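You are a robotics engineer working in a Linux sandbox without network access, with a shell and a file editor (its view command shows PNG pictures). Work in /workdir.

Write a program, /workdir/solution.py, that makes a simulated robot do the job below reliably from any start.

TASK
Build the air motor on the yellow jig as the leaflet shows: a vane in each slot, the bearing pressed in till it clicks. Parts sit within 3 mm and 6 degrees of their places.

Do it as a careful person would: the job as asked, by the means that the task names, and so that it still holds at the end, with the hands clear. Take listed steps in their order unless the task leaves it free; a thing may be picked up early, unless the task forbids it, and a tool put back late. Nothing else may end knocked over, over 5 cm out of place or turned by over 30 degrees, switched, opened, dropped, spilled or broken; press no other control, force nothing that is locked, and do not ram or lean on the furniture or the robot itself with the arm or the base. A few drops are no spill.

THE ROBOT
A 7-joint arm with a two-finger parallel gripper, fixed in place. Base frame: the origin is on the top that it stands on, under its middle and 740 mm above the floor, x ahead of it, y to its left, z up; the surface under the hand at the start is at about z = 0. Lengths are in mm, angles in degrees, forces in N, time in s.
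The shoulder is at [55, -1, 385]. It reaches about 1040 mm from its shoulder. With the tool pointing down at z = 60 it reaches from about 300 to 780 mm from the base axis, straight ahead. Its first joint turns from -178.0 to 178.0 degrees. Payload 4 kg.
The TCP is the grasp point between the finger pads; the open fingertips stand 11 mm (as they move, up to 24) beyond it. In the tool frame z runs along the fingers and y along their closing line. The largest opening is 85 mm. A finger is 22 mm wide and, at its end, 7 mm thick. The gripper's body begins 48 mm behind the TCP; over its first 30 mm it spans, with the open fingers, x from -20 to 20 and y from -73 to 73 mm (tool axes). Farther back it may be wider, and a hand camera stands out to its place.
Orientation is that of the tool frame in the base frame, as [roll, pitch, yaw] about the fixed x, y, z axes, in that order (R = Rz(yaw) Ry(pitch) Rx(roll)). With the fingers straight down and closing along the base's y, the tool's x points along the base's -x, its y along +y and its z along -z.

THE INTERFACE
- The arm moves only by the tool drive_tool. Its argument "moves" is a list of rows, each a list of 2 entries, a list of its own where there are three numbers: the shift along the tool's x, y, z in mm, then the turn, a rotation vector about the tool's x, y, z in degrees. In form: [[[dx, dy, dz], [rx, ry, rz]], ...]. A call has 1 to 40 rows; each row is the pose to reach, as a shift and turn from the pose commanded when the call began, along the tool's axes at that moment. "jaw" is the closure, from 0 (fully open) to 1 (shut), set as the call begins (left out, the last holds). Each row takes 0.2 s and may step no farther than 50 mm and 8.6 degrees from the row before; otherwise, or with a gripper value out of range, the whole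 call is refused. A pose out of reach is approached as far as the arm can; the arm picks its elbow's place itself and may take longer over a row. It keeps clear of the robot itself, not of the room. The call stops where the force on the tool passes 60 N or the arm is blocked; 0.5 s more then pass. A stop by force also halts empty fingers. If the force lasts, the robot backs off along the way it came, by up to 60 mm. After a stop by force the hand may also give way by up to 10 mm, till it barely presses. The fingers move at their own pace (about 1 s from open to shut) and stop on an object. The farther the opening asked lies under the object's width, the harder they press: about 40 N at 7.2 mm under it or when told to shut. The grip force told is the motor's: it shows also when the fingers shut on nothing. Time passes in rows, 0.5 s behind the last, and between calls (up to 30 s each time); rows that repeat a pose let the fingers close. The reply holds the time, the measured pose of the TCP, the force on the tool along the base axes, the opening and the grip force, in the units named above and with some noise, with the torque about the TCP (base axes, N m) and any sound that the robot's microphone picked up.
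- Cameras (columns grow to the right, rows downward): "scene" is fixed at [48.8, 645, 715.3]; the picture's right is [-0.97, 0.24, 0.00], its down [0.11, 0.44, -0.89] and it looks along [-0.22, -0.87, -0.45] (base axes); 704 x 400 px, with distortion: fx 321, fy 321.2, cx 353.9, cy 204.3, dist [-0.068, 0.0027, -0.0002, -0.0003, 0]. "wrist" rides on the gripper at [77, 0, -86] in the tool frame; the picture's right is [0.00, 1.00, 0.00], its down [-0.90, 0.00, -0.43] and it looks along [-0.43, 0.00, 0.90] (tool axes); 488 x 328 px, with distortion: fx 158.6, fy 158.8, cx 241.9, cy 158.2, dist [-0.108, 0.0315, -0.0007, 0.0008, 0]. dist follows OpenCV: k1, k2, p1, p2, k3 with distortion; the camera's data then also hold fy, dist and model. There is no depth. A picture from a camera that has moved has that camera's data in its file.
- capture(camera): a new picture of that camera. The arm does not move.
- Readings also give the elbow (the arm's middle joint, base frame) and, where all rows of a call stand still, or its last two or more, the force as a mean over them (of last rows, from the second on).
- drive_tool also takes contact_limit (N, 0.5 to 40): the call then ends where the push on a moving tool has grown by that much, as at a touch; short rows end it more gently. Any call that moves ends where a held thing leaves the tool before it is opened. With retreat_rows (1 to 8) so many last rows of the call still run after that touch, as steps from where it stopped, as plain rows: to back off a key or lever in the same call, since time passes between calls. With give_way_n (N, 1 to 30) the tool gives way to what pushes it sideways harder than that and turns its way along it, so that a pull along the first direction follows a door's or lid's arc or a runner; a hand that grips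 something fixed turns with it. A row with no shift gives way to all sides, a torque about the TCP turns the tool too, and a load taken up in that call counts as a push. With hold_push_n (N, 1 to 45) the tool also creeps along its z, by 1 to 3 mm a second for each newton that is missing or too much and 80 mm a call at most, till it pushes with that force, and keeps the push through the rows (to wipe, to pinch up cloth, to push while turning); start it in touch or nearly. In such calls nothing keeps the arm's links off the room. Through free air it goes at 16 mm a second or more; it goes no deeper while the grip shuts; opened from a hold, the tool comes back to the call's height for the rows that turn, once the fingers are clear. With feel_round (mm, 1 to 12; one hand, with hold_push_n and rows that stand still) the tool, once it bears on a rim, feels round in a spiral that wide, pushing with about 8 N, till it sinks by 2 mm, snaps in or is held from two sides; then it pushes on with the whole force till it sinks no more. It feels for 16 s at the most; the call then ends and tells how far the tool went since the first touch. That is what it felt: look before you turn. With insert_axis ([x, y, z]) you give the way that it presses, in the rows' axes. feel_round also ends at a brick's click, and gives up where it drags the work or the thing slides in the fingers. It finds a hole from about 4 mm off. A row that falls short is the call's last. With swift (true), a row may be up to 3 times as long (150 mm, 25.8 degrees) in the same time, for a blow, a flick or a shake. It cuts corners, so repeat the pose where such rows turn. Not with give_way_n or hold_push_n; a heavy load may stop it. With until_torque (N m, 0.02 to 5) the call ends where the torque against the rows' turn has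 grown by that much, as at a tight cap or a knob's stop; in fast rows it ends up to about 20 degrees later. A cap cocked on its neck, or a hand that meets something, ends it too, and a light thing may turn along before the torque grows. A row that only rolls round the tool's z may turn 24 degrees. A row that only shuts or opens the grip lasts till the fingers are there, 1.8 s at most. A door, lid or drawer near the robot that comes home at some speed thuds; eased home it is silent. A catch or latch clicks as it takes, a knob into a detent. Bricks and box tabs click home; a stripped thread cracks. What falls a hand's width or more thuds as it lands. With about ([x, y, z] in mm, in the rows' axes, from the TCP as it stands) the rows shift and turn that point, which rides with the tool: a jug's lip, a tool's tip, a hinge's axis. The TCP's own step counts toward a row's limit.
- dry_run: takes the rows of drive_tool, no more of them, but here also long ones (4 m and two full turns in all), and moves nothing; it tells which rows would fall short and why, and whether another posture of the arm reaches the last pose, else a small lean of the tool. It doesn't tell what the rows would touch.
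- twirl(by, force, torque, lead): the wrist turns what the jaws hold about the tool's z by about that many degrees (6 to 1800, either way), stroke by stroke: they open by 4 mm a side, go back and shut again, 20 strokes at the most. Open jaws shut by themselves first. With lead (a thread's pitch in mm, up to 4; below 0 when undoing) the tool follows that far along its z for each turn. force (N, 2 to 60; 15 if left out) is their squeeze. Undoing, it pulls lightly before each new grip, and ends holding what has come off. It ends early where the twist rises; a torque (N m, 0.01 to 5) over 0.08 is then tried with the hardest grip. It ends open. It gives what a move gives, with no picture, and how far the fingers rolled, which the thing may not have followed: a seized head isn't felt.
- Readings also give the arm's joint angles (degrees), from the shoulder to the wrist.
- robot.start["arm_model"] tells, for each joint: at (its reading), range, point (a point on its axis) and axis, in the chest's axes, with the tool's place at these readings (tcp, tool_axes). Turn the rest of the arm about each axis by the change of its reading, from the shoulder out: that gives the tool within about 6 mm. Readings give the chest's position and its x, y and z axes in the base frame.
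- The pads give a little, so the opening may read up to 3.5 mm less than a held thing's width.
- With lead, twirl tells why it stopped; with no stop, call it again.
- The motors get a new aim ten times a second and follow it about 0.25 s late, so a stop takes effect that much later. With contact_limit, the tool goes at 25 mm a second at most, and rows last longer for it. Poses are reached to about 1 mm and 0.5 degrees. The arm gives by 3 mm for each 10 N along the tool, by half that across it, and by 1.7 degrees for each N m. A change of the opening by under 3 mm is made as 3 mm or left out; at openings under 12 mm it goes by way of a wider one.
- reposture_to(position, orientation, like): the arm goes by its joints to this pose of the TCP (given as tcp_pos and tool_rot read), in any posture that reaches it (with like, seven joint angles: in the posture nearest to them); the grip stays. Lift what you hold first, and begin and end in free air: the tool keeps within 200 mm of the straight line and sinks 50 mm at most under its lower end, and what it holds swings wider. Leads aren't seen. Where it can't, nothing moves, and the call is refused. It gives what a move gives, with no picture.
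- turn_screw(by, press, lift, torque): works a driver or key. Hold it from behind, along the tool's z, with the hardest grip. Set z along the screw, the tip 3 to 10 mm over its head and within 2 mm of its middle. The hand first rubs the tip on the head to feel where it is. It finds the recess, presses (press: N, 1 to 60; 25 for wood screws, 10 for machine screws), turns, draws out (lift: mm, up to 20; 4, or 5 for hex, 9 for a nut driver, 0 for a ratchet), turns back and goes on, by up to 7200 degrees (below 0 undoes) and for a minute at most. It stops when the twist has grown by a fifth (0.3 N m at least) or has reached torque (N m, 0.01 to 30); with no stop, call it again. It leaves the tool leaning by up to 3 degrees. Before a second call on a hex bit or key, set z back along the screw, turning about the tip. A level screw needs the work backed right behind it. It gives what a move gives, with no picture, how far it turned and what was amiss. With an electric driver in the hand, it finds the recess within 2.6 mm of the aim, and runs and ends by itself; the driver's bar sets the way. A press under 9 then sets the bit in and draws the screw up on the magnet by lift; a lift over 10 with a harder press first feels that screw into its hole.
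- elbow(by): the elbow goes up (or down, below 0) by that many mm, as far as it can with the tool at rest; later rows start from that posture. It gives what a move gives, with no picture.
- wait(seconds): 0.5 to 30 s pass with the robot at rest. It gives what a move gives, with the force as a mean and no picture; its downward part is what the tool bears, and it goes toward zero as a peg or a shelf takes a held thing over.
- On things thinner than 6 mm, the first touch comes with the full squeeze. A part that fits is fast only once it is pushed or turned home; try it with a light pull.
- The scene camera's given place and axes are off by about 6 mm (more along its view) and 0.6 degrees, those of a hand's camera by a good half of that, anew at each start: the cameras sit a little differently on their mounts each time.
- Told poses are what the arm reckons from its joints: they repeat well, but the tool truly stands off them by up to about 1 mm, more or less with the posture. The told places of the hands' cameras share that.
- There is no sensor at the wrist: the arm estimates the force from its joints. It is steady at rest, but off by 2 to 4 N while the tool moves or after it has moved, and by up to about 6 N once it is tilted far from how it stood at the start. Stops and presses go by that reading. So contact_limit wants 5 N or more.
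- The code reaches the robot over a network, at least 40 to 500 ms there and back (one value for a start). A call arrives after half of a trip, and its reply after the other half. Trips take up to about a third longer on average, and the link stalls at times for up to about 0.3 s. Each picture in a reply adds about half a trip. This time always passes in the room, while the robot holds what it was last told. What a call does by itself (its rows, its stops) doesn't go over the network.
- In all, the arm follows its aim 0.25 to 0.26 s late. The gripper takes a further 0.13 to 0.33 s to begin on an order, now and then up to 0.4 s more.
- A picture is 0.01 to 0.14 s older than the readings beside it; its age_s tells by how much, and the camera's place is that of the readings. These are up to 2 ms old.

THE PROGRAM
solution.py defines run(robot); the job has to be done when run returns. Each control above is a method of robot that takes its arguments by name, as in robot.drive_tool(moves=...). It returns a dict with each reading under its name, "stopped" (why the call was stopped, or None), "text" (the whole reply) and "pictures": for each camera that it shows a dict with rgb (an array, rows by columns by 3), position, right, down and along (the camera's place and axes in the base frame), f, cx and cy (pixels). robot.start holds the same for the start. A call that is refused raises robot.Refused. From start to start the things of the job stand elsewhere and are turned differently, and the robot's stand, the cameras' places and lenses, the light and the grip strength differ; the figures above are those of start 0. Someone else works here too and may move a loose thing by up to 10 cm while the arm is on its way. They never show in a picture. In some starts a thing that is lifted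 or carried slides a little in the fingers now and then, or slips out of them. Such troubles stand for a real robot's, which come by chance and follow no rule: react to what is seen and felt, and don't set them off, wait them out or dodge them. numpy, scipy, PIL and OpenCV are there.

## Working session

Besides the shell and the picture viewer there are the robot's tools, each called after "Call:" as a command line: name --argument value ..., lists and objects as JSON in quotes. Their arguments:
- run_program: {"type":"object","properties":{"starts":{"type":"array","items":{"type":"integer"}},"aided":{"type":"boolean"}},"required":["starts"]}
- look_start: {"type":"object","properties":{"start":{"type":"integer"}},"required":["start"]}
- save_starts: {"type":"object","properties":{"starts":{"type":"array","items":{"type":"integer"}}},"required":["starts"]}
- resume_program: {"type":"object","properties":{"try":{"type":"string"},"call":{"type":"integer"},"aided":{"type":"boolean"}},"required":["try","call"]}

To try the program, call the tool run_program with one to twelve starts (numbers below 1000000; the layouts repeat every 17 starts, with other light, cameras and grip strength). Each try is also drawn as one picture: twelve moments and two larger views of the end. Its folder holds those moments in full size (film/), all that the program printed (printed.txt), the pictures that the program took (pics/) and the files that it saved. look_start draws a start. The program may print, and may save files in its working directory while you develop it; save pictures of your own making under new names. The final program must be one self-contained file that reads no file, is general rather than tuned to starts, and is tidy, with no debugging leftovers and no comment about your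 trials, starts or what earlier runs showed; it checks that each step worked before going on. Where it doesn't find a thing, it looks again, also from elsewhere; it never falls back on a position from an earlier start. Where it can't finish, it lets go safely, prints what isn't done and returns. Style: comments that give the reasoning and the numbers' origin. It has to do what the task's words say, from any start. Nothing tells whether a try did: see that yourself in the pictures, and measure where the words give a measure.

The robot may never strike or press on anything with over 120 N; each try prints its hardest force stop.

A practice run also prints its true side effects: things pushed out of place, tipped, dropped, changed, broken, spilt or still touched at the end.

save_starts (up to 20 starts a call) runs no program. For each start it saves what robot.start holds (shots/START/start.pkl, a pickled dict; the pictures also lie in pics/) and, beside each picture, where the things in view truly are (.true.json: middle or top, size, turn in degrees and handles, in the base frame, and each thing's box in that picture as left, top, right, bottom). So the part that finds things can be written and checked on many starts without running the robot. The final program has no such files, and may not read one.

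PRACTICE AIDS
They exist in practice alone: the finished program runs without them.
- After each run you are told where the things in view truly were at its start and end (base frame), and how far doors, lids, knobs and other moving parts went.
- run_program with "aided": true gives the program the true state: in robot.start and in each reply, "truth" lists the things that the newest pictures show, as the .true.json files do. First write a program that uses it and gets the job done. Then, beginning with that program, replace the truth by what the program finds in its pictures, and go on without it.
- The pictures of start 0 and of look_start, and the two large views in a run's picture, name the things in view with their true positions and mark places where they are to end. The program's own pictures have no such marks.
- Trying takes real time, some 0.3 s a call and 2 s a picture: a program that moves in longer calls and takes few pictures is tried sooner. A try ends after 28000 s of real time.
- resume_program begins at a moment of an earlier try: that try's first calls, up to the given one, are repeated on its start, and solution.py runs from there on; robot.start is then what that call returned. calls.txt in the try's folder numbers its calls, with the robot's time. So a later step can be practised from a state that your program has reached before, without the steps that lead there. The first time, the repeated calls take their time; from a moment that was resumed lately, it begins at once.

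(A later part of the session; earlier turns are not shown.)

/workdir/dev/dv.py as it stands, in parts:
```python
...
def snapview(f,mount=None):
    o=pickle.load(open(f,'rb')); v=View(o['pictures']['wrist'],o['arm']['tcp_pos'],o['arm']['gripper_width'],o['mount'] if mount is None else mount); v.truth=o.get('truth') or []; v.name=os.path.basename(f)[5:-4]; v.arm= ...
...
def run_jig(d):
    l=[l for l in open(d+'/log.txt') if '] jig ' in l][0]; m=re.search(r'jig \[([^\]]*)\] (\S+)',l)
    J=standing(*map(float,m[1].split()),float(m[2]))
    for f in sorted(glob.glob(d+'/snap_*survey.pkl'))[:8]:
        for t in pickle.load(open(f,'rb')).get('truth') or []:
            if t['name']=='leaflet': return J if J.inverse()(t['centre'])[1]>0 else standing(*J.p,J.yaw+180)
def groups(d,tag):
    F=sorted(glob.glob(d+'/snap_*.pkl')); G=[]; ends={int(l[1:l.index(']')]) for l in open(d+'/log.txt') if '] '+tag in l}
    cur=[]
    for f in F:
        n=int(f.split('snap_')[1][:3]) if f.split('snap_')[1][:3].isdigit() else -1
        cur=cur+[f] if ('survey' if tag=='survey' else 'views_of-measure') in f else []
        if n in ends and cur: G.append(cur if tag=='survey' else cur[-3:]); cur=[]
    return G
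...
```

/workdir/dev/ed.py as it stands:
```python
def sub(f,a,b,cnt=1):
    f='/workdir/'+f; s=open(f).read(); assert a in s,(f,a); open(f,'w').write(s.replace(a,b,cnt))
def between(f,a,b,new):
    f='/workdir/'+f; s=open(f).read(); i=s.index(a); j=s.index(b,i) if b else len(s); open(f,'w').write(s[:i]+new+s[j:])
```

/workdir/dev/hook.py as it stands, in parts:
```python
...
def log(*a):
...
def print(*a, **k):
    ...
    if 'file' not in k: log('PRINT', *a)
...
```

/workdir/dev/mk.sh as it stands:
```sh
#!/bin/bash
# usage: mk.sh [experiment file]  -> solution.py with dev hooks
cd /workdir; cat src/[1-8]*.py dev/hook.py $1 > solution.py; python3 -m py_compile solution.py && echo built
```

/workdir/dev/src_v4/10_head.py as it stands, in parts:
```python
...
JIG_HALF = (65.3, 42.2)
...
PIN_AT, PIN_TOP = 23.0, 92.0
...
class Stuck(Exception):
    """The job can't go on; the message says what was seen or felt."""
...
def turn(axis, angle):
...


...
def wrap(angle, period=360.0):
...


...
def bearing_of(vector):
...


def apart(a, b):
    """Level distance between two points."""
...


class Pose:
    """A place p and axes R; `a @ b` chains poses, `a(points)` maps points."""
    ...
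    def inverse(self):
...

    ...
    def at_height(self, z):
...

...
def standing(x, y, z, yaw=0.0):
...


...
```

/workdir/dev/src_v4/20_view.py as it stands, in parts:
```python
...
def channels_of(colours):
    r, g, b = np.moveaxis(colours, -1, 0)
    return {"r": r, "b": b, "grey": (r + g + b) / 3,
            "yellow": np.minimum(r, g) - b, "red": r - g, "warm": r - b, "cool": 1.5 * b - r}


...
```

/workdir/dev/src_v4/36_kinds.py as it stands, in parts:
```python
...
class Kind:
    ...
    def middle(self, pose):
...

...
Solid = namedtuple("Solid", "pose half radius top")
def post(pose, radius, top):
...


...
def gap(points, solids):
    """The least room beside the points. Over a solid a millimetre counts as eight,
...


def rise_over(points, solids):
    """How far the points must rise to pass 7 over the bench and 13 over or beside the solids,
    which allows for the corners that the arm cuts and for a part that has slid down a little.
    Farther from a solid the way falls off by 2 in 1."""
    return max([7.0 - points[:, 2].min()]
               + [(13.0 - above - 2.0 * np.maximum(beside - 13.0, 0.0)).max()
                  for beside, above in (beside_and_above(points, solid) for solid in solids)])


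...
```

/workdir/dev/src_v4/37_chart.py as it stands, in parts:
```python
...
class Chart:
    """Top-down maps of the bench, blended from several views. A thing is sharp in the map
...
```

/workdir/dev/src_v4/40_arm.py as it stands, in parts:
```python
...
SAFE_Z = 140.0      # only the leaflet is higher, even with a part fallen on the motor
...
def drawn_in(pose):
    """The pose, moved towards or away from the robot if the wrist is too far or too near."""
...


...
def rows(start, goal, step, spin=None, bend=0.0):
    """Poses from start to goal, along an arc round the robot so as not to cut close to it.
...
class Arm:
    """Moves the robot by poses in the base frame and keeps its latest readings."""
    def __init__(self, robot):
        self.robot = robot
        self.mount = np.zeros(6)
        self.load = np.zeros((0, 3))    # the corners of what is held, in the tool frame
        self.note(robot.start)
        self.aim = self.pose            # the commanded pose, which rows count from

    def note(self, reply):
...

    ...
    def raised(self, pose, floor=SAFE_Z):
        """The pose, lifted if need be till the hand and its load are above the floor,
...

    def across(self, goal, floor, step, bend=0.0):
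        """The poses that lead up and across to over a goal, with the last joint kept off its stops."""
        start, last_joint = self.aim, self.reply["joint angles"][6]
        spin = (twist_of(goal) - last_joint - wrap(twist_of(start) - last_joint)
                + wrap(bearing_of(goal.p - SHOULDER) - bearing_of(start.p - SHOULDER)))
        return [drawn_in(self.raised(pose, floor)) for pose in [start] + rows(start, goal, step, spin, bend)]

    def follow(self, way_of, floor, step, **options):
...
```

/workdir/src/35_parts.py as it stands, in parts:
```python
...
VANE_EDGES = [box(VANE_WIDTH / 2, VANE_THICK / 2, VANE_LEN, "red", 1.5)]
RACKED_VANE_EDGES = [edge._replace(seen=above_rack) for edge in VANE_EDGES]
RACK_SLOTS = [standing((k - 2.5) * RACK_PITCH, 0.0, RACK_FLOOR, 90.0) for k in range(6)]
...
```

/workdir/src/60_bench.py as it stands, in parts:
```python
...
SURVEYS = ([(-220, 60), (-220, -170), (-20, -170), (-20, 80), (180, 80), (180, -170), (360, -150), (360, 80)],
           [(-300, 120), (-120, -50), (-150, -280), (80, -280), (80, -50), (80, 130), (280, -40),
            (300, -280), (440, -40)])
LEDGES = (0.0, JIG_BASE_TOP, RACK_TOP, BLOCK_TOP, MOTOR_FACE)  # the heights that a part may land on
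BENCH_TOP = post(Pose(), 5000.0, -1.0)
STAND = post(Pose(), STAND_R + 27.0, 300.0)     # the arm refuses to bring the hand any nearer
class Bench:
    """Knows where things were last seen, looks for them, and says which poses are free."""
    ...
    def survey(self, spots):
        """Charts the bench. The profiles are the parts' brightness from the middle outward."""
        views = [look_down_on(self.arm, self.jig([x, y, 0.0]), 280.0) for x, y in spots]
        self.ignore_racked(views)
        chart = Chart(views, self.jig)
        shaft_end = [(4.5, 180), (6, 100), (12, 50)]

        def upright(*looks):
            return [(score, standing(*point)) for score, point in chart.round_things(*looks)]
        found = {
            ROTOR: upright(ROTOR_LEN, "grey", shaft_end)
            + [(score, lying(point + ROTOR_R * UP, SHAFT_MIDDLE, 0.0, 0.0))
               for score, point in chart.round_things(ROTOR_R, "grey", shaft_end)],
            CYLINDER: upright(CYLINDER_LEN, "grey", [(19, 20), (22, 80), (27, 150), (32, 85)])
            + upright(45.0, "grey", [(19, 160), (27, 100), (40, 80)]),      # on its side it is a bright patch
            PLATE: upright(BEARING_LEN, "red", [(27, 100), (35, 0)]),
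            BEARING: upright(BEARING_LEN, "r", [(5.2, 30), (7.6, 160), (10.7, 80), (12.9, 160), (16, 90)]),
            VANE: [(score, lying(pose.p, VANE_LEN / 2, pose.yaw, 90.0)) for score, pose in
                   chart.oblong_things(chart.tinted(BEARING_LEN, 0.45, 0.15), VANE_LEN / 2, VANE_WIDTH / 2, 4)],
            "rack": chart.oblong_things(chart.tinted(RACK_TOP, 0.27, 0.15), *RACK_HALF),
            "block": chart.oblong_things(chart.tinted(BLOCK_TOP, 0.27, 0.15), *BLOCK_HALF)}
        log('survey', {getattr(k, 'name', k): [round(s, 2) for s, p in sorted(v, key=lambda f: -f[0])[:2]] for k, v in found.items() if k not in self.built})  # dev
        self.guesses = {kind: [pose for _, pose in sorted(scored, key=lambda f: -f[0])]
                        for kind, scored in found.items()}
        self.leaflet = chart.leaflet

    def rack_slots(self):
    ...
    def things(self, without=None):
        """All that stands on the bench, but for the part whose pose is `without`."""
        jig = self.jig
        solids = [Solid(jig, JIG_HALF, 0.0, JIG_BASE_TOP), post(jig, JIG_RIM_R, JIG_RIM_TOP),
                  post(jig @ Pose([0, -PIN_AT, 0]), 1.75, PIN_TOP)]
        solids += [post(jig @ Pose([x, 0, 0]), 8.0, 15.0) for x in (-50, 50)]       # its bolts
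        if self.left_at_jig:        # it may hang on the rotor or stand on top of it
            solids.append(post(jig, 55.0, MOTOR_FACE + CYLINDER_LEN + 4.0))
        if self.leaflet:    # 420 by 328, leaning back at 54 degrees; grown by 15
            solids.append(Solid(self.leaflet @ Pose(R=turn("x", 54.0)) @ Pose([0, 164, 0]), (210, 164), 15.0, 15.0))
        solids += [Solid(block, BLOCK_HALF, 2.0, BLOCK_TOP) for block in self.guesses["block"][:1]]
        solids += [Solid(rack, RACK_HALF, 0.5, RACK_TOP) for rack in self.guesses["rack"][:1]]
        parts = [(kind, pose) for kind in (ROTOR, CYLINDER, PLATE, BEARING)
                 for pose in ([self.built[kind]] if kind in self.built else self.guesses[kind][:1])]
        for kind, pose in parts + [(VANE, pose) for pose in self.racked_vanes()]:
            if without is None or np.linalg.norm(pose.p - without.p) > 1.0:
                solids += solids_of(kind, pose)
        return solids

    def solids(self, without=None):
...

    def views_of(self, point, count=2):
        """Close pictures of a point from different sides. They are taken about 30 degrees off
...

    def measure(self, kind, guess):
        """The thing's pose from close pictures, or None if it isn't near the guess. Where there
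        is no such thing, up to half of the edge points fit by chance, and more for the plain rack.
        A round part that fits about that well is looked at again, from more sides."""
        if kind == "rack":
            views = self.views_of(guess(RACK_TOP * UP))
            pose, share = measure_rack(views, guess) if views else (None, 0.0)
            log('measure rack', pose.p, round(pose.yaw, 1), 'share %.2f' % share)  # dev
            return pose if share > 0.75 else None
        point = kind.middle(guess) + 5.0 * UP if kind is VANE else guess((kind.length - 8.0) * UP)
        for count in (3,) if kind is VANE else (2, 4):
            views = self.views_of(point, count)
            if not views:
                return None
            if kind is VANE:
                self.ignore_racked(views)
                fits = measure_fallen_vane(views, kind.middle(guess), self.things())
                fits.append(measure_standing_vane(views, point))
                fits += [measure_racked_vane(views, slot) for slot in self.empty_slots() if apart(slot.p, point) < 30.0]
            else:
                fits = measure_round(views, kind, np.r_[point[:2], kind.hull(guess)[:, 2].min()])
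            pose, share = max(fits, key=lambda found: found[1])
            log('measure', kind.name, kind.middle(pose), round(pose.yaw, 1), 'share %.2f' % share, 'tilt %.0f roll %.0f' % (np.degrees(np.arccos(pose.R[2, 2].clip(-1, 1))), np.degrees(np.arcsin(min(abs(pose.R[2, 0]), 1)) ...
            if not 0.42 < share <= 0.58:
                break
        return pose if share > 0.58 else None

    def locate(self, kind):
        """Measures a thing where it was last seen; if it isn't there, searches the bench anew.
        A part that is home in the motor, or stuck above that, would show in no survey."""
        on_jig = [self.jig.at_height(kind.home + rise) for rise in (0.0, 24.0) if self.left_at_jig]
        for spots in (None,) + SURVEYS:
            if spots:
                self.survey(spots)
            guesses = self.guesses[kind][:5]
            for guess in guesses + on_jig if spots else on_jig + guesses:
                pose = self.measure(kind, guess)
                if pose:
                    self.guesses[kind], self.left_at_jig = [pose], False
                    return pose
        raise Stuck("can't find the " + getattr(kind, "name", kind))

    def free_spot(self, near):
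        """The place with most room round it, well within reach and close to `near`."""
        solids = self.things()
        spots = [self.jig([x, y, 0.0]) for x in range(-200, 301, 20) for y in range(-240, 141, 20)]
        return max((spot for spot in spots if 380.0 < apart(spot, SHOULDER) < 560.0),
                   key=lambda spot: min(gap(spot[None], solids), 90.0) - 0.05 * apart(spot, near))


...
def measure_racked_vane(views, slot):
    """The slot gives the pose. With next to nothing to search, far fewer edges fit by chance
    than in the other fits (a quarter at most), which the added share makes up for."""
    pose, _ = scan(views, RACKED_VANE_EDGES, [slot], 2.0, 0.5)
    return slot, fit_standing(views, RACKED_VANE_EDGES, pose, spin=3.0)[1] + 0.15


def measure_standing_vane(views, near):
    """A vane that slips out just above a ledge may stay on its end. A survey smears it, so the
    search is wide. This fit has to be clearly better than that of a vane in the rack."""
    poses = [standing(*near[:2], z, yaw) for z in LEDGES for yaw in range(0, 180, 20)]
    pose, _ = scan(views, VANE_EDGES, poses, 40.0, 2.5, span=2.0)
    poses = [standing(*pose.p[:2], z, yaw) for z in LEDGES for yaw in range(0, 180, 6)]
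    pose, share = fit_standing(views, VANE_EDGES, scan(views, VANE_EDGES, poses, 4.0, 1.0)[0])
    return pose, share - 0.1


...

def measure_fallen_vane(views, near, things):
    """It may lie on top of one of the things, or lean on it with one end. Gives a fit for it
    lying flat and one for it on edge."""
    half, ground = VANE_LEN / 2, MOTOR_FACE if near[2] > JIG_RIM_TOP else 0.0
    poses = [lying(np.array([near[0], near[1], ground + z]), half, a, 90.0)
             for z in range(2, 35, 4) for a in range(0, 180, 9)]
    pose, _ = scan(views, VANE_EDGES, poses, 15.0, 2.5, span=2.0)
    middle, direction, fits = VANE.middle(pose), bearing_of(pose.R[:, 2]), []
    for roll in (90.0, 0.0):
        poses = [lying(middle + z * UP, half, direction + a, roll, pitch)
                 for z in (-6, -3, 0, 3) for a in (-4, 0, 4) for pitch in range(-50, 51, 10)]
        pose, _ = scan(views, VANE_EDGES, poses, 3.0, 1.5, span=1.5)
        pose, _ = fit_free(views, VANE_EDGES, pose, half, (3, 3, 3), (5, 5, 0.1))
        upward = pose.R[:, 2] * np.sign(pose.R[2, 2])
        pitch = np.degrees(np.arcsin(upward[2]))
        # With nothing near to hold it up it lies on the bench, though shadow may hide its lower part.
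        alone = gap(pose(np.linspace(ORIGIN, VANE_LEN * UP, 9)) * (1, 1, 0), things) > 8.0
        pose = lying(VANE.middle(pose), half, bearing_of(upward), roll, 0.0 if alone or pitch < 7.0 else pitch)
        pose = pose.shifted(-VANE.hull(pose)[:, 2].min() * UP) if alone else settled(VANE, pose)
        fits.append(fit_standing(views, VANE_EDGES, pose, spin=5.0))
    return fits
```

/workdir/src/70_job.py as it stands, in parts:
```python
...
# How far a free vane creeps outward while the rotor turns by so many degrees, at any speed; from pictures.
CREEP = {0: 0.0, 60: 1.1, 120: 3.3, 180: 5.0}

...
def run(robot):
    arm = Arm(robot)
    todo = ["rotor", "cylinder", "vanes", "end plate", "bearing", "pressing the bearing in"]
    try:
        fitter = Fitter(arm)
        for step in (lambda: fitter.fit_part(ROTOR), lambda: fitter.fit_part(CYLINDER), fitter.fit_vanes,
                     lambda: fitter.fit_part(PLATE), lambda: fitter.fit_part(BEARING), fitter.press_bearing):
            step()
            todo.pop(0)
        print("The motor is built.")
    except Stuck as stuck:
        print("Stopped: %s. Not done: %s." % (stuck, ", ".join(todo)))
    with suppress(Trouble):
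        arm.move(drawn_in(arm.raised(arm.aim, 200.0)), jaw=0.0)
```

```bash
cd /workdir; cp -r src dev/src_v5; cat > /tmp/e.py <<'E'
exec(open('dev/ed.py').read())
sub('src/20_view.py','''"yellow": np.minimum(r, g) - b, "red": r - g, "warm": r - b, "cool": 1.5 * b - r}''',
'''"yellow": np.minimum(r, g) - b, "red": r - g, "rust": r - 1.5 * g + 0.5 * b,
            "warm": r - b, "cool": 1.5 * b - r}''')
sub('src/35_parts.py','''RACKED_VANE_EDGES =''','''ON_JIG_VANE_EDGES = [edge._replace(channel="rust") for edge in VANE_EDGES]    # yellow is reddish, too
RACKED_VANE_EDGES =''')
sub('src/36_kinds.py','''    return max([7.0 - points[:, 2].min()]
               + [(13.0 - above - 2.0 * np.maximum(beside - 13.0, 0.0)).max()
                  for beside, above in (beside_and_above(points, solid) for solid in solids)])
''','''    rises = [7.0 - points[:, 2].min()]
    for solid in solids:
        beside, above = beside_and_above(points, solid)
        slope = solid.pose.R[2, 2]      # over a slanting top, rising gains less room
        rises.append((13.0 - above - 2.0 * np.maximum(beside - 13.0, 0.0)).max() / slope)
    return max(rises)
''')
sub('src/40_arm.py','''        self.note(robot.start)
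''','''        self.tall = []                  # the solids that are known to stand higher than SAFE_Z
        self.note(robot.start)
''')
sub('src/40_arm.py','''        return [drawn_in(self.raised(pose, floor)) for pose in [start] + rows(start, goal, step, spin, bend)]
''','''        return [drawn_in(self.raised(self.raised(pose, floor), self.tall))
                for pose in [start] + rows(start, goal, step, spin, bend)]
''')
f='src/60_bench.py'
sub(f,'''        self.leaflet = chart.leaflet
''','''        if chart.leaflet:   # 420 by 328, leaning back at 54 degrees; grown by 15
            sheet = chart.leaflet @ Pose(R=turn("x", 54.0)) @ Pose([0, 164, 0])
            self.arm.tall = [Solid(sheet, (210, 164), 15.0, 15.0)]
''')
sub(f,'''        if self.leaflet:    # 420 by 328, leaning back at 54 degrees; grown by 15
            solids.append(Solid(self.leaflet @ Pose(R=turn("x", 54.0)) @ Pose([0, 164, 0]), (210, 164), 15.0, 15.0))
''','')
sub(f,'''                  post(jig @ Pose([0, -PIN_AT, 0]), 1.75, PIN_TOP)]''','''                  post(jig @ Pose([0, -PIN_AT, 0]), 1.75, PIN_TOP), *self.arm.tall]''')
sub(f,'def measure(self, kind, guess):','def measure(self, kind, guess, enough=0.58):')
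sub(f,'''                fits = measure_fallen_vane(views, kind.middle(guess), self.things())
                fits.append(measure_standing_vane(views, point))
''','''                edges = ON_JIG_VANE_EDGES if gap(point[None] * (1, 1, 0), self.things()[:1]) < 15.0 else VANE_EDGES
                fits = measure_fallen_vane(views, edges, kind.middle(guess), self.things())
                fits.append(measure_standing_vane(views, edges, point))
''')
sub(f,'''            if not 0.42 < share <= 0.58:
                break
        return pose if share > 0.58 else None
''','''            if not 0.42 < share <= enough:
                break
        return pose if share > enough else None
''')
between(f,'    def locate(self, kind):','    def free_spot','''    def searches(self, kind):
        """The places to look for a thing, each with the share of fitting edges that will do there:
        where it was last seen, then where new surveys suggest. A part that is home in the motor,
        or stuck above that, would show in no survey. But among the motor's many circles up to 0.62
        fit by chance, so a doubtful fit counts there only after the bench has been searched."""
        on_jig = [self.jig.at_height(kind.home + rise) for rise in (0.0, 24.0) if self.left_at_jig]
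        yield from [(guess, 0.7) for guess in on_jig] + [(guess, ENOUGH) for guess in self.guesses[kind][:5]]
        for spots in SURVEYS:
            self.survey(spots)
            yield from [(guess, ENOUGH) for guess in self.guesses[kind][:5] + on_jig]

    def locate(self, kind):
        for guess, enough in self.searches(kind):
            pose = self.measure(kind, guess, enough)
            if pose:
                self.guesses[kind], self.left_at_jig = [pose], False
                return pose
        raise Stuck("can't find the " + getattr(kind, "name", kind))

''')
s=open(f).read()
s=s.replace('enough=0.58):','enough=ENOUGH):')
s=s.replace('def measure_standing_vane(views, near):','def measure_standing_vane(views, edges, near):').replace('def measure_fallen_vane(views, near, things):','def measure_fallen_vane(views, edges, near, things):')
i=s.index('def measure_standing_vane'); s=s[:i]+s[i:].replace('VANE_EDGES','edges')
s=s.replace('''BENCH_TOP = post''','''ENOUGH = 0.58   # a share of fitting edge points; where there is no such thing, up to half fit by chance
BENCH_TOP = post''')
s=s.replace('''        """The thing's pose from close pictures, or None if it isn't near the guess. Where there
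        is no such thing, up to half of the edge points fit by chance, and more for the plain rack.
        A round part that fits about that well is looked at again, from more sides."""''','''        """The thing's pose from close pictures, or None if it isn't near the guess. A round part
        that fits only half well is looked at again, from more sides. The plain rack has to fit better."""''')
s=s.replace('''gap(point[None] * (1, 1, 0), self.things()[:1]) < 15.0''','''apart(point, self.jig.p) < np.hypot(*JIG_HALF)''')
open(f,'w').write(s)
f='src/70_job.py'
sub(f,'60: 1.1,','60: 1.4,')
sub(f,'print("The motor is built.")','print("All parts are in, and the bearing has clicked.")')
E
python3 /tmp/e.py; cat dev/ed.py; grep -n "leaflet" src/60_bench.py src/70_job.py dev/hook.py; grep -n "JIG_HALF =" src/*.py; grep -n "def searches" -A22 src/60_bench.py; sed -n 105,178p src/70_job.py; grep -n "The motor is built" dev/*.py
```

```text
def sub(f,a,b,cnt=1):
    f='/workdir/'+f; s=open(f).read(); assert a in s,(f,a); open(f,'w').write(s.replace(a,b,cnt))
def between(f,a,b,new):
    f='/workdir/'+f; s=open(f).read(); i=s.index(a); j=s.index(b,i) if b else len(s); open(f,'w').write(s[:i]+new+s[j:])
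src/60_bench.py:52:        if chart.leaflet:   # 420 by 328, leaning back at 54 degrees; grown by 15
src/60_bench.py:53:            sheet = chart.leaflet @ Pose(R=turn("x", 54.0)) @ Pose([0, 164, 0])
src/70_job.py:224:    # ------------------------------------------------------------ the leaflet's steps
src/10_head.py:21:JIG_HALF = (65.3, 42.2)
139:    def searches(self, kind):
140-        """The places to look for a thing, each with the share of fitting edges that will do there:
141-        where it was last seen, then where new surveys suggest. A part that is home in the motor,
142-        or stuck above that, would show in no survey. But among the motor's many circles up to 0.62
143-        fit by chance, so a doubtful fit counts there only after the bench has been searched."""
144-        on_jig = [self.jig.at_height(kind.home + rise) for rise in (0.0, 24.0) if self.left_at_jig]
145-        yield from [(guess, 0.7) for guess in on_jig] + [(guess, ENOUGH) for guess in self.guesses[kind][:5]]
146-        for spots in SURVEYS:
147-            self.survey(spots)
148-            yield from [(guess, ENOUGH) for guess in self.guesses[kind][:5] + on_jig]
149-
150-    def locate(self, kind):
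151-        for guess, enough in self.searches(kind):
152-            pose = self.measure(kind, guess, enough)
153-            if pose:
154-                self.guesses[kind], self.left_at_jig = [pose], False
155-                return pose
156-        raise Stuck("can't find the " + getattr(kind, "name", kind))
157-
158-    def free_spot(self, near):
159-        """The place with most room round it, well within reach and close to `near`."""
160-        solids = self.things()
161-        spots = [self.jig([x, y, 0.0]) for x in range(-200, 301, 20) for y in range(-240, 141, 20)]
    def let_go(self):
        """Opens and rises, and notes where to look for the part."""
        arm, bench, kind = self.arm, self.bench, self.kind
        bench.guesses[kind] = [arm.pose @ self.held if self.holding() else self.origin]
        bench.left_at_jig = kind is not VANE and self.held is not None and apart(arm.pose.p, bench.jig.p) < 80.0
        self.held, arm.load = None, np.zeros((0, 3))
        arm.jaws(self.grip.opening)
        arm.move(arm.raised(arm.aim))

    def set_down(self, goal):
        self.carry(goal)
        self.arm.lower(goal.shifted(-2.0 * UP) @ self.held.inverse())
        self.let_go()

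    def back_out(self):
        """After a failure, a part that is still held goes back to where it was, or else straight down."""
        arm = self.arm
        if self.holding():
            with suppress(Trouble):
                return self.set_down(self.origin)
        if self.holding():
            arm.lower(arm.aim.shifted(-arm.aim(arm.load)[:, 2].min() * UP))
        self.let_go()

    def set_in(self, goal):
        """Lowers the part to its goal. Where it comes to bear on a rim, the hand feels round."""
        arm, kind = self.arm, self.kind
        # Brought in a little to the back, the rotor need not be lifted over the dowel pin.
        self.carry(goal.shifted(20.0 * self.bench.jig.R[:, 1]) if kind is ROTOR else goal)
        for attempt, spin in enumerate((0.0, 2.5, -2.5)):
            target = goal @ standing(0, 0, -1.5, spin) @ self.held.inverse()
            left = arm.lower(target) - 1.5
            log('set_in', kind.name, attempt, 'left %.1f' % left, 'err', (arm.pose.p - target.p)[:2], 'F', arm.reply['wrist_force'])  # dev
            for _ in range(2):
                if left > 2.5 and self.holding():
                    arm.feel_round(3.0, 8.0)
                    before, left = left, arm.pose.p[2] - target.p[2] - 1.5
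                    log('  left %.1f' % left, 'err', (arm.pose.p - target.p)[:2])  # dev
                    if before - left < 2.0:
                        break
            self.check_hold()
            if left < 2.5:
                return self.let_go()
            arm.lift(4.0)
            self.look_at_hold()
        raise Trouble("the %s doesn't go in" % kind.name)

    def tap_in(self, goal):
        """Tries a vane at a slot and, while it lands on the lip, a little to each side."""
        arm = self.arm
        self.carry(goal)
        for along, across in TAPS:
            target = goal @ Pose([along, across, 0.0]) @ self.held.inverse()
            left = arm.lower(target)
            log('tap', (along, across), 'z %.0f' % goal.p[2], 'left %.1f' % left, 'F', goal.R.T @ arm.reply['wrist_force'])  # dev
            self.check_hold()
            if left < 5.0:      # on the lip it would be 9 at least
                return self.let_go()
            arm.lift(3.0)
        raise Trouble("the vane doesn't go into its slot")

    def resting_poses(self, kind, pose):
        """Where a part can be put down to take it anew: a vane from the rack in another of its
        slots, anything else as it lies or stands now, but turned every way on a free spot."""
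        bench = self.bench
        if kind is VANE and pose.R[2, 2] > 0.99:
            return [slot @ standing(0, 0, 0, yaw) for slot in bench.empty_slots() for yaw in (0, 180)]
        middle = kind.middle(pose)
        spot = bench.free_spot(middle) + (middle[2] - kind.hull(pose)[:, 2].min()) * UP
        return [standing(*spot, angle) @ pose.shifted(-middle) for angle in range(0, 360, 30)]

    def righted_poses(self, kind, pose):
        """Where to stand up a part that has tumbled. An overturned plate can't be turned all the
        way; let go at 70 degrees from flat, as low as the camera allows, it tips the rest."""
```

```bash
cd /workdir; cat > dev/t59.py <<'E'
exec(open('dev/dv.py').read())
from multiprocessing import Pool
def one(d):
    J=run_jig(d); out=[]
    if J is None: return d+' no leaflet'
    for G in groups(d,'survey')[:4]:
        V=[snapview(f) for f in G]
        T,_=things(V)
        c=Chart(V,J)
        if c.leaflet is None: out.append('%d:None'%len(G)); continue
        s=c.leaflet @ Pose(R=turn("x", 54.0)) @ Pose([0, 164, 0])
        out.append('%d:%s'%(len(G),np.round(J.R.T@(s.p-T['leaflet']['centre']))) + ' %.0f'%wrap(c.leaflet.yaw-J.yaw) if 'leaflet' in T else '?')
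    return d[5:]+' '+str(np.round(J.inverse()(c.leaflet.p)[:2]) if c.leaflet else '')+' '+' '.join(out)
with Pool(2) as P:
    for r in P.map(one,sorted(glob.glob('runs/045_*')+glob.glob('runs/049_*')+['runs/040_start24','runs/039_start0'])): print(r)
E
sed -i 's/^def one(d):/def one(d):\n    try: return two(d)\n    except Exception as e: return d+str(e)\ndef two(d):/' dev/t59.py; time python3 dev/t59.py; dev/mk.sh
```

```text
039_start0 [ 87. 183.] 8:[ 1.  0. -0.] 4 8:[ 0.  1. -0.] 4 9:[-0.  2. -0.] 4
040_start24 [135. 173.] 8:[-0.  1. -0.] 2 8:[-0.  1. -0.] 2 9:[ 1. -1. -0.] 2
runs/045_start53 no leaflet
045_start54 [  9. 247.] 8:[-1. -0. -0.] -1 8:[-1. -0. -0.] -1
045_start55 [-20. 232.] 8:[ 2. -1. -0.] 1
045_start56 [111. 181.] 8:[ 1.  1. -0.] -4
045_start57 [-74. 217.] 8:[ 0.  2. -0.] 6 8:[ 0.  2. -0.] 6
045_start58 [134. 177.] 8:[-0.  2. -0.] 2
045_start59 [-81. 199.] 8:[ 0. -0. -0.] 5 8:[-1.  1. -0.] 5
045_start60 [ 52. 221.] 8:[-1. -1. -0.] 5 8:[-1. -0. -0.] 5
045_start61 [ 76. 239.] 8:[ 1. -0. -0.] 2
045_start62 [ 59. 233.] 8:[ 3.  0. -0.] 4
045_start63 [ -6. 205.] 8:[ 1. -0. -0.] -3
045_start64 [  5. 199.] 8:[-1.  0. -0.] 14 8:[-0.  1. -0.] 14
049_start65 [-34. 225.] 8:[ 1.  1. -0.] 6 8:[ 1.  1. -0.] 6 8:[ 1.  0. -0.] 6 8:[ 1.  0. -0.] 6
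049_start67 [ 84. 240.] 8:[ 1.  0. -0.] 1
049_start72 [-23. 232.] 8:[-1. -0. -0.] 1
049_start73 [112. 181.] 8:[ 1.  1. -0.] -4 8:[ 2.  2. -0.] -5
049_start78 [ 76. 239.] 8:[ 0.  0. -0.] 2
049_start79 [ 59. 232.] 8:[ 2. -1. -0.] 4
built
real	0m4.152s
user	0m5.651s
sys	0m0.942s
```

```bash
cd /workdir; cat dev/hook.py | head -70; cat > dev/e23.py <<'E'

def run(robot):
    arm = Arm(robot)
    bench = Bench(arm)
    sheet = arm.tall[0].pose
    foot = standing(*(sheet([0, -164, 0]))[:2], 0.0, bearing_of(sheet.R[:, 0]))
    for x, y in ((-230, 67), (250, -100), (-260, 150), (0, -15), (240, 40), (-200, -10), (200, -10), (-240, 250)):
        try:
            v = bench.views_of(foot([x, y, 10.0]), 2)
            log('look', x, y, foot([x, y, 0]), len(v), arm.pose.p, [t['centre'] for w in v[-1:] for t in (robot.last.get('truth') or []) if t['name'] == 'leaflet'] if hasattr(robot, 'last') else '')
        except Trouble as t:
            log('trouble', x, y, t)
    bench.survey(SURVEYS[1])
    log('leaflet', sheet.p, arm.tall[0].pose.p)
E
dev/mk.sh dev/e23.py
```

```text
# ---- dev hooks
import pickle as _pk, time as _time, sys as _sys
np.set_printoptions(suppress=True, linewidth=200, precision=1)
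_N = [0]; _LOG = []
def log(*a):
    with open('log.txt', 'a') as f: print('[%d]' % _N[0], *a, file=f)
_print = print
def print(*a, **k):
    if 'file' in k or not str(a[0]).startswith('trying again'): _print(*a, **k)
    if 'file' not in k: log('PRINT', *a)
_NAMES = {'rotor': 'slotted rotor', 'cylinder': 'motor cylinder', 'end plate': 'end plate', 'bearing': 'rotor bearing', 'vane': 'fibre vane'}
def truth(view, kind, pose):
    T = [t for t in view.truth or [] if t['name'] == _NAMES[kind.name]]
    if not T: return ''
    c = pose(kind.length / 2 * UP)
    t = min(T, key=lambda t: np.linalg.norm(c - t['centre']))
    return '| true-est %s yaw %.0f tilt %s' % (t['centre'] - c, wrap(t['yaw'] - pose.yaw, kind.period), t['tilt'])
def _look(self, name=None):
    o = self.robot.capture(camera="wrist")
    picture = o["pictures"]["wrist"]
    _N[0] += 1
    if name is None:
        f = _sys._getframe(1); names = []
        while f is not None and f.f_code.co_name != 'run' and len(names) < 2:
            if not f.f_code.co_name.startswith('<'): names.append(f.f_code.co_name)
            f = f.f_back
        name = '%03d_' % _N[0] + '-'.join(names)
    o['arm'] = {k: v for k, v in self.reply.items() if k != 'pictures'}; o['mount'] = self.mount
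    _pk.dump(o, open(f'snap_{name}.pkl', 'wb'))
    v = View(picture, self.pose.p, self.opening, self.mount); v.name = name; v.truth = o.get('truth')
    def meta(kind, pose):
        o['meta'] = (kind, pose.p, pose.R); _pk.dump(o, open(f'snap_{name}.pkl', 'wb'))
    v.meta = meta
    return v
Arm.look = _look
_note = Arm.note
def _note2(self, reply):
    _note(self, reply)
    if reply.get('heard'): log('  HEARD', reply['heard'], 't', reply['clock'])
Arm.note = _note2
def st(a, tag=''):
    r = a.reply
    log(tag, 'p', a.pose.p, 'err', a.pose.p - a.aim.p, 'F', r.get('mean force', r['wrist_force']), 'w', r['gripper_width'], r['grasp_force'], 't', r['clock'], (r['stopped'] or '')[:60])
def vanes_in(views, J):
    C = J.inverse(); T = {tuple(t['centre']): t for v in views for t in v.truth or [] if t['name'] == 'fibre vane'}
    R = [t['centre'] for v in views for t in v.truth or [] if t['name'] == 'slotted rotor']
    if not R: return ''
    return '| V ' + ' '.join('%d:%.1f' % (bearing_of(C(c)) % 360, apart(c, R[0])) + ('' if abs(c[2] - 61) < 1 else '@%.0f' % c[2]) for c in sorted(T, key=lambda c: bearing_of(C(c)) % 360) if apart(c, J.p) < 40)
built
```

Call:
run_program --starts '[65,57,56]' --aided true

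```text
start 65: the program crashed; ended at 69 s after 38 calls; force stops 0; side effects: none; picture: runs/050_start65/film.png
truly, at the start (base frame, mm): slotted rotor middle [571.0, -203.0, 38.0], turned -47.0 degrees; motor cylinder middle [478.0, -27.0, 19.0], turned 165.0 degrees; fibre vane middle [378.0, -304.0, 25.0], turned 19.0 degrees; fibre vane middle [390.0, -338.0, 25.0], turned 19.0 degrees; fibre vane middle [401.0, -372.0, 25.0], turned 19.0 degrees; fibre vane middle [413.0, -406.0, 25.0], turned 19.0 degrees; fibre vane middle [425.0, -440.0, 25.0], turned 19.0 degrees; fibre vane middle [437.0, -474.0, 25.0], turned 19.0 degrees; end plate middle [725.0, -509.0, 8.0], turned 166.0 degrees; rotor bearing middle [679.0, -372.0, 4.0], turned 90.0 degrees; leaflet middle [649.0, 75.0, 133.0], turned -39.0 degrees; rotor block middle [354.0, 0.0, 15.0], turned -45.0 degrees
truly, at the end (base frame, mm): slotted rotor middle [571.0, -203.0, 38.0], turned -47.0 degrees; motor cylinder middle [478.0, -27.0, 19.0], turned 165.0 degrees; fibre vane middle [378.0, -304.0, 25.0], turned 19.0 degrees; fibre vane middle [390.0, -338.0, 25.0], turned 19.0 degrees; fibre vane middle [401.0, -372.0, 25.0], turned 19.0 degrees; fibre vane middle [413.0, -406.0, 25.0], turned 19.0 degrees; fibre vane middle [425.0, -440.0, 25.0], turned 19.0 degrees; fibre vane middle [437.0, -474.0, 25.0], turned 19.0 degrees; end plate middle [725.0, -509.0, 8.0], turned 166.0 degrees; rotor bearing middle [679.0, -372.0, 4.0], turned 90.0 degrees; rotor block middle [354.0, 0.0, 15.0], turned -45.0 degrees; leaflet middle [649.0, 76.0, 133.0], turned -39.0 degrees
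Traceback (most recent call last):
  File "solution.py", line 2061, in run
    log('look', x, y, foot([x, y, 0]), len(v), arm.pose.p, [t['centre'] for w in v[-1:] for t in (robot.last.get('truth') or []) if t['name'] == 'leaflet'] if hasattr(robot, 'last') else '')
                                                                                                  ^^^^^^^^^^^^^^
AttributeError: 'function' object has no attribute 'get'

start 57: the program crashed; ended at 70 s after 39 calls; force stops 0; side effects: none; picture: runs/050_start57/film.png
truly, at the start (base frame, mm): slotted rotor middle [538.0, -81.0, 38.0], turned -15.0 degrees; motor cylinder middle [522.0, 16.0, 19.0], turned -157.0 degrees; end plate middle [344.0, -130.0, 8.0], turned 80.0 degrees; rotor bearing middle [561.0, -157.0, 4.0], turned -95.0 degrees; vane rack middle [526.0, -260.0, 10.0], turned -31.0 degrees
truly, at the end (base frame, mm): slotted rotor middle [538.0, -81.0, 38.0], turned -15.0 degrees; motor cylinder middle [522.0, 16.0, 19.0], turned -157.0 degrees; fibre vane middle [449.0, -213.0, 25.0], turned 59.0 degrees; fibre vane middle [480.0, -232.0, 25.0], turned 59.0 degrees; end plate middle [344.0, -130.0, 8.0], turned 80.0 degrees; rotor bearing middle [561.0, -157.0, 4.0], turned -95.0 degrees; leaflet middle [579.0, 206.0, 133.0], turned -39.0 degrees; rotor block middle [318.0, 106.0, 15.0], turned -45.0 degrees
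Traceback (most recent call last):
  File "solution.py", line 2061, in run
    log('look', x, y, foot([x, y, 0]), len(v), arm.pose.p, [t['centre'] for w in v[-1:] for t in (robot.last.get('truth') or []) if t['name'] == 'leaflet'] if hasattr(robot, 'last') else '')
                                                                                                  ^^^^^^^^^^^^^^
AttributeError: 'function' object has no attribute 'get'

start 56: the program crashed; ended at 78 s after 38 calls; force stops 0; side effects: none; picture: runs/050_start56/film.png
truly, at the start (base frame, mm): slotted rotor middle [326.0, -293.0, 38.0], turned 115.0 degrees; motor cylinder middle [469.0, -137.0, 19.0], turned 68.0 degrees; fibre vane middle [523.0, -403.0, 25.0], turned 70.0 degrees; fibre vane middle [557.0, -415.0, 25.0], turned 70.0 degrees; fibre vane middle [590.0, -428.0, 25.0], turned 70.0 degrees; fibre vane middle [624.0, -440.0, 25.0], turned 70.0 degrees; fibre vane middle [658.0, -453.0, 25.0], turned 70.0 degrees; fibre vane middle [692.0, -465.0, 25.0], turned 70.0 degrees; end plate middle [360.0, -382.0, 8.0], turned 68.0 degrees; rotor bearing middle [638.0, -315.0, 4.0], turned 116.0 degrees; leaflet middle [730.0, -142.0, 133.0], turned -49.0 degrees; rotor block middle [354.0, -71.0, 15.0], turned -45.0 degrees; vane rack middle [607.0, -434.0, 10.0], turned -20.0 degrees
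truly, at the end (base frame, mm): slotted rotor middle [326.0, -293.0, 38.0], turned 115.0 degrees; motor cylinder middle [469.0, -137.0, 19.0], turned 68.0 degrees; end plate middle [360.0, -382.0, 8.0], turned 68.0 degrees; rotor bearing middle [638.0, -315.0, 4.0], turned 116.0 degrees; rotor block middle [354.0, -71.0, 15.0], turned -45.0 degrees; leaflet middle [730.0, -142.0, 133.0], turned -49.0 degrees; vane rack middle [607.0, -434.0, 10.0], turned -20.0 degrees
Traceback (most recent call last):
  File "solution.py", line 2061, in run
    log('look', x, y, foot([x, y, 0]), len(v), arm.pose.p, [t['centre'] for w in v[-1:] for t in (robot.last.get('truth') or []) if t['name'] == 'leaflet'] if hasattr(robot, 'last') else '')
                                                                                                  ^^^^^^^^^^^^^^
AttributeError: 'function' object has no attribute 'get'
```

```bash
cd /workdir; python3 - <<'E'
s=open('dev/e23.py').read()
i=s.index("[t['centre'] for w"); j=s.index("\n",i)
s=s[:i]+"[t['centre'] for w in v for t in w.truth or [] if t['name'] == 'leaflet'], arm.reply['joint angles'])"+s[j:]
open('dev/e23.py','w').write(s)
E
dev/mk.sh dev/e23.py
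```

```text
built
```

Call:
run_program --starts '[65,57,56]' --aided true

```text
start 65: the program crashed; ended at 167 s after 77 calls; force stops 1, the hardest at 89 N; side effects: none; picture: runs/051_start65/film.png
truly, at the start (base frame, mm): slotted rotor middle [571.0, -203.0, 38.0], turned -47.0 degrees; motor cylinder middle [478.0, -27.0, 19.0], turned 165.0 degrees; fibre vane middle [378.0, -304.0, 25.0], turned 19.0 degrees; fibre vane middle [390.0, -338.0, 25.0], turned 19.0 degrees; fibre vane middle [401.0, -372.0, 25.0], turned 19.0 degrees; fibre vane middle [413.0, -406.0, 25.0], turned 19.0 degrees; fibre vane middle [425.0, -440.0, 25.0], turned 19.0 degrees; fibre vane middle [437.0, -474.0, 25.0], turned 19.0 degrees; end plate middle [725.0, -509.0, 8.0], turned 166.0 degrees; rotor bearing middle [679.0, -372.0, 4.0], turned 90.0 degrees; leaflet middle [649.0, 75.0, 133.0], turned -39.0 degrees; rotor block middle [354.0, 0.0, 15.0], turned -45.0 degrees
truly, at the end (base frame, mm): slotted rotor middle [571.0, -203.0, 38.0], turned -47.0 degrees; motor cylinder middle [478.0, -27.0, 19.0], turned 165.0 degrees; fibre vane middle [378.0, -304.0, 25.0], turned 19.0 degrees; fibre vane middle [390.0, -338.0, 25.0], turned 19.0 degrees; fibre vane middle [401.0, -372.0, 25.0], turned 19.0 degrees; fibre vane middle [413.0, -406.0, 25.0], turned 19.0 degrees; fibre vane middle [425.0, -440.0, 25.0], turned 19.0 degrees; fibre vane middle [437.0, -474.0, 25.0], turned 19.0 degrees; rotor bearing middle [679.0, -372.0, 4.0], turned 90.0 degrees
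Traceback (most recent call last):
  File "solution.py", line 2064, in run
    bench.survey(SURVEYS[1])
    ~~~~~~~~~~~~^^^^^^^^^^^^
  File "solution.py", line 1284, in survey
    views = [look_down_on(self.arm, self.jig([x, y, 0.0]), 280.0) for x, y in spots]
             ~~~~~~~~~~~~^^^^^^^^^^^^^^^^^^^^^^^^^^^^^^^^^^^^^^^^
  File "solution.py", line 1252, in look_down_on
    arm.travel(pose)
    ~~~~~~~~~~^^^^^^
  File "solution.py", line 1126, in travel
    self.follow(lambda: self.across(goal, floor, 30.0) + [goal], floor, 35.0, **options)
    ~~~~~~~~~~~^^^^^^^^^^^^^^^^^^^^^^^^^^^^^^^^^^^^^^^^^^^^^^^^^^^^^^^^^^^^^^^^^^^^^^^^^
  File "solution.py", line 1120, in follow
    raise Trouble(self.reply["stopped"])
<run_path>.Trouble: stopped in row 6: the arm was blocked (hand on something outside); the commanded pose is now the measured one

start 57: the program crashed; ended at 157 s after 76 calls; force stops 1, the hardest at 105 N; side effects: none; picture: runs/051_start57/film.png
truly, at the start (base frame, mm): slotted rotor middle [538.0, -81.0, 38.0], turned -15.0 degrees; motor cylinder middle [522.0, 16.0, 19.0], turned -157.0 degrees; end plate middle [344.0, -130.0, 8.0], turned 80.0 degrees; rotor bearing middle [561.0, -157.0, 4.0], turned -95.0 degrees; vane rack middle [526.0, -260.0, 10.0], turned -31.0 degrees
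truly, at the end (base frame, mm): slotted rotor middle [538.0, -81.0, 38.0], turned -15.0 degrees; motor cylinder middle [522.0, 16.0, 19.0], turned -157.0 degrees; end plate middle [344.0, -130.0, 8.0], turned 80.0 degrees; rotor bearing middle [561.0, -157.0, 4.0], turned -95.0 degrees; leaflet middle [579.0, 206.0, 133.0], turned -39.0 degrees
Traceback (most recent call last):
  File "solution.py", line 2064, in run
    bench.survey(SURVEYS[1])
    ~~~~~~~~~~~~^^^^^^^^^^^^
  File "solution.py", line 1284, in survey
    views = [look_down_on(self.arm, self.jig([x, y, 0.0]), 280.0) for x, y in spots]
             ~~~~~~~~~~~~^^^^^^^^^^^^^^^^^^^^^^^^^^^^^^^^^^^^^^^^
  File "solution.py", line 1252, in look_down_on
    arm.travel(pose)
    ~~~~~~~~~~^^^^^^
  File "solution.py", line 1126, in travel
    self.follow(lambda: self.across(goal, floor, 30.0) + [goal], floor, 35.0, **options)
    ~~~~~~~~~~~^^^^^^^^^^^^^^^^^^^^^^^^^^^^^^^^^^^^^^^^^^^^^^^^^^^^^^^^^^^^^^^^^^^^^^^^^
  File "solution.py", line 1120, in follow
    raise Trouble(self.reply["stopped"])
<run_path>.Trouble: stopped in row 6: the arm was blocked (hand on something outside); the commanded pose is now the measured one

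start 56: the program crashed; ended at 154 s after 72 calls; force stops 1, the hardest at 98 N; side effects: none; picture: runs/051_start56/film.png
truly, at the start (base frame, mm): slotted rotor middle [326.0, -293.0, 38.0], turned 115.0 degrees; motor cylinder middle [469.0, -137.0, 19.0], turned 68.0 degrees; fibre vane middle [523.0, -403.0, 25.0], turned 70.0 degrees; fibre vane middle [557.0, -415.0, 25.0], turned 70.0 degrees; fibre vane middle [590.0, -428.0, 25.0], turned 70.0 degrees; fibre vane middle [624.0, -440.0, 25.0], turned 70.0 degrees; fibre vane middle [658.0, -453.0, 25.0], turned 70.0 degrees; fibre vane middle [692.0, -465.0, 25.0], turned 70.0 degrees; end plate middle [360.0, -382.0, 8.0], turned 68.0 degrees; rotor bearing middle [638.0, -315.0, 4.0], turned 116.0 degrees; leaflet middle [730.0, -142.0, 133.0], turned -49.0 degrees; rotor block middle [354.0, -71.0, 15.0], turned -45.0 degrees; vane rack middle [607.0, -434.0, 10.0], turned -20.0 degrees
truly, at the end (base frame, mm): slotted rotor middle [326.0, -293.0, 38.0], turned 115.0 degrees; motor cylinder middle [469.0, -137.0, 19.0], turned 68.0 degrees; end plate middle [360.0, -382.0, 8.0], turned 68.0 degrees; rotor bearing middle [638.0, -315.0, 4.0], turned 116.0 degrees; leaflet middle [733.0, -136.0, 133.0], turned -49.0 degrees
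Traceback (most recent call last):
  File "solution.py", line 2064, in run
    bench.survey(SURVEYS[1])
    ~~~~~~~~~~~~^^^^^^^^^^^^
  File "solution.py", line 1284, in survey
    views = [look_down_on(self.arm, self.jig([x, y, 0.0]), 280.0) for x, y in spots]
             ~~~~~~~~~~~~^^^^^^^^^^^^^^^^^^^^^^^^^^^^^^^^^^^^^^^^
  File "solution.py", line 1252, in look_down_on
    arm.travel(pose)
    ~~~~~~~~~~^^^^^^
  File "solution.py", line 1126, in travel
    self.follow(lambda: self.across(goal, floor, 30.0) + [goal], floor, 35.0, **options)
    ~~~~~~~~~~~^^^^^^^^^^^^^^^^^^^^^^^^^^^^^^^^^^^^^^^^^^^^^^^^^^^^^^^^^^^^^^^^^^^^^^^^^
  File "solution.py", line 1120, in follow
    raise Trouble(self.reply["stopped"])
<run_path>.Trouble: stopped in row 9: the arm was blocked (hand on something outside); the commanded pose is now the measured one
```

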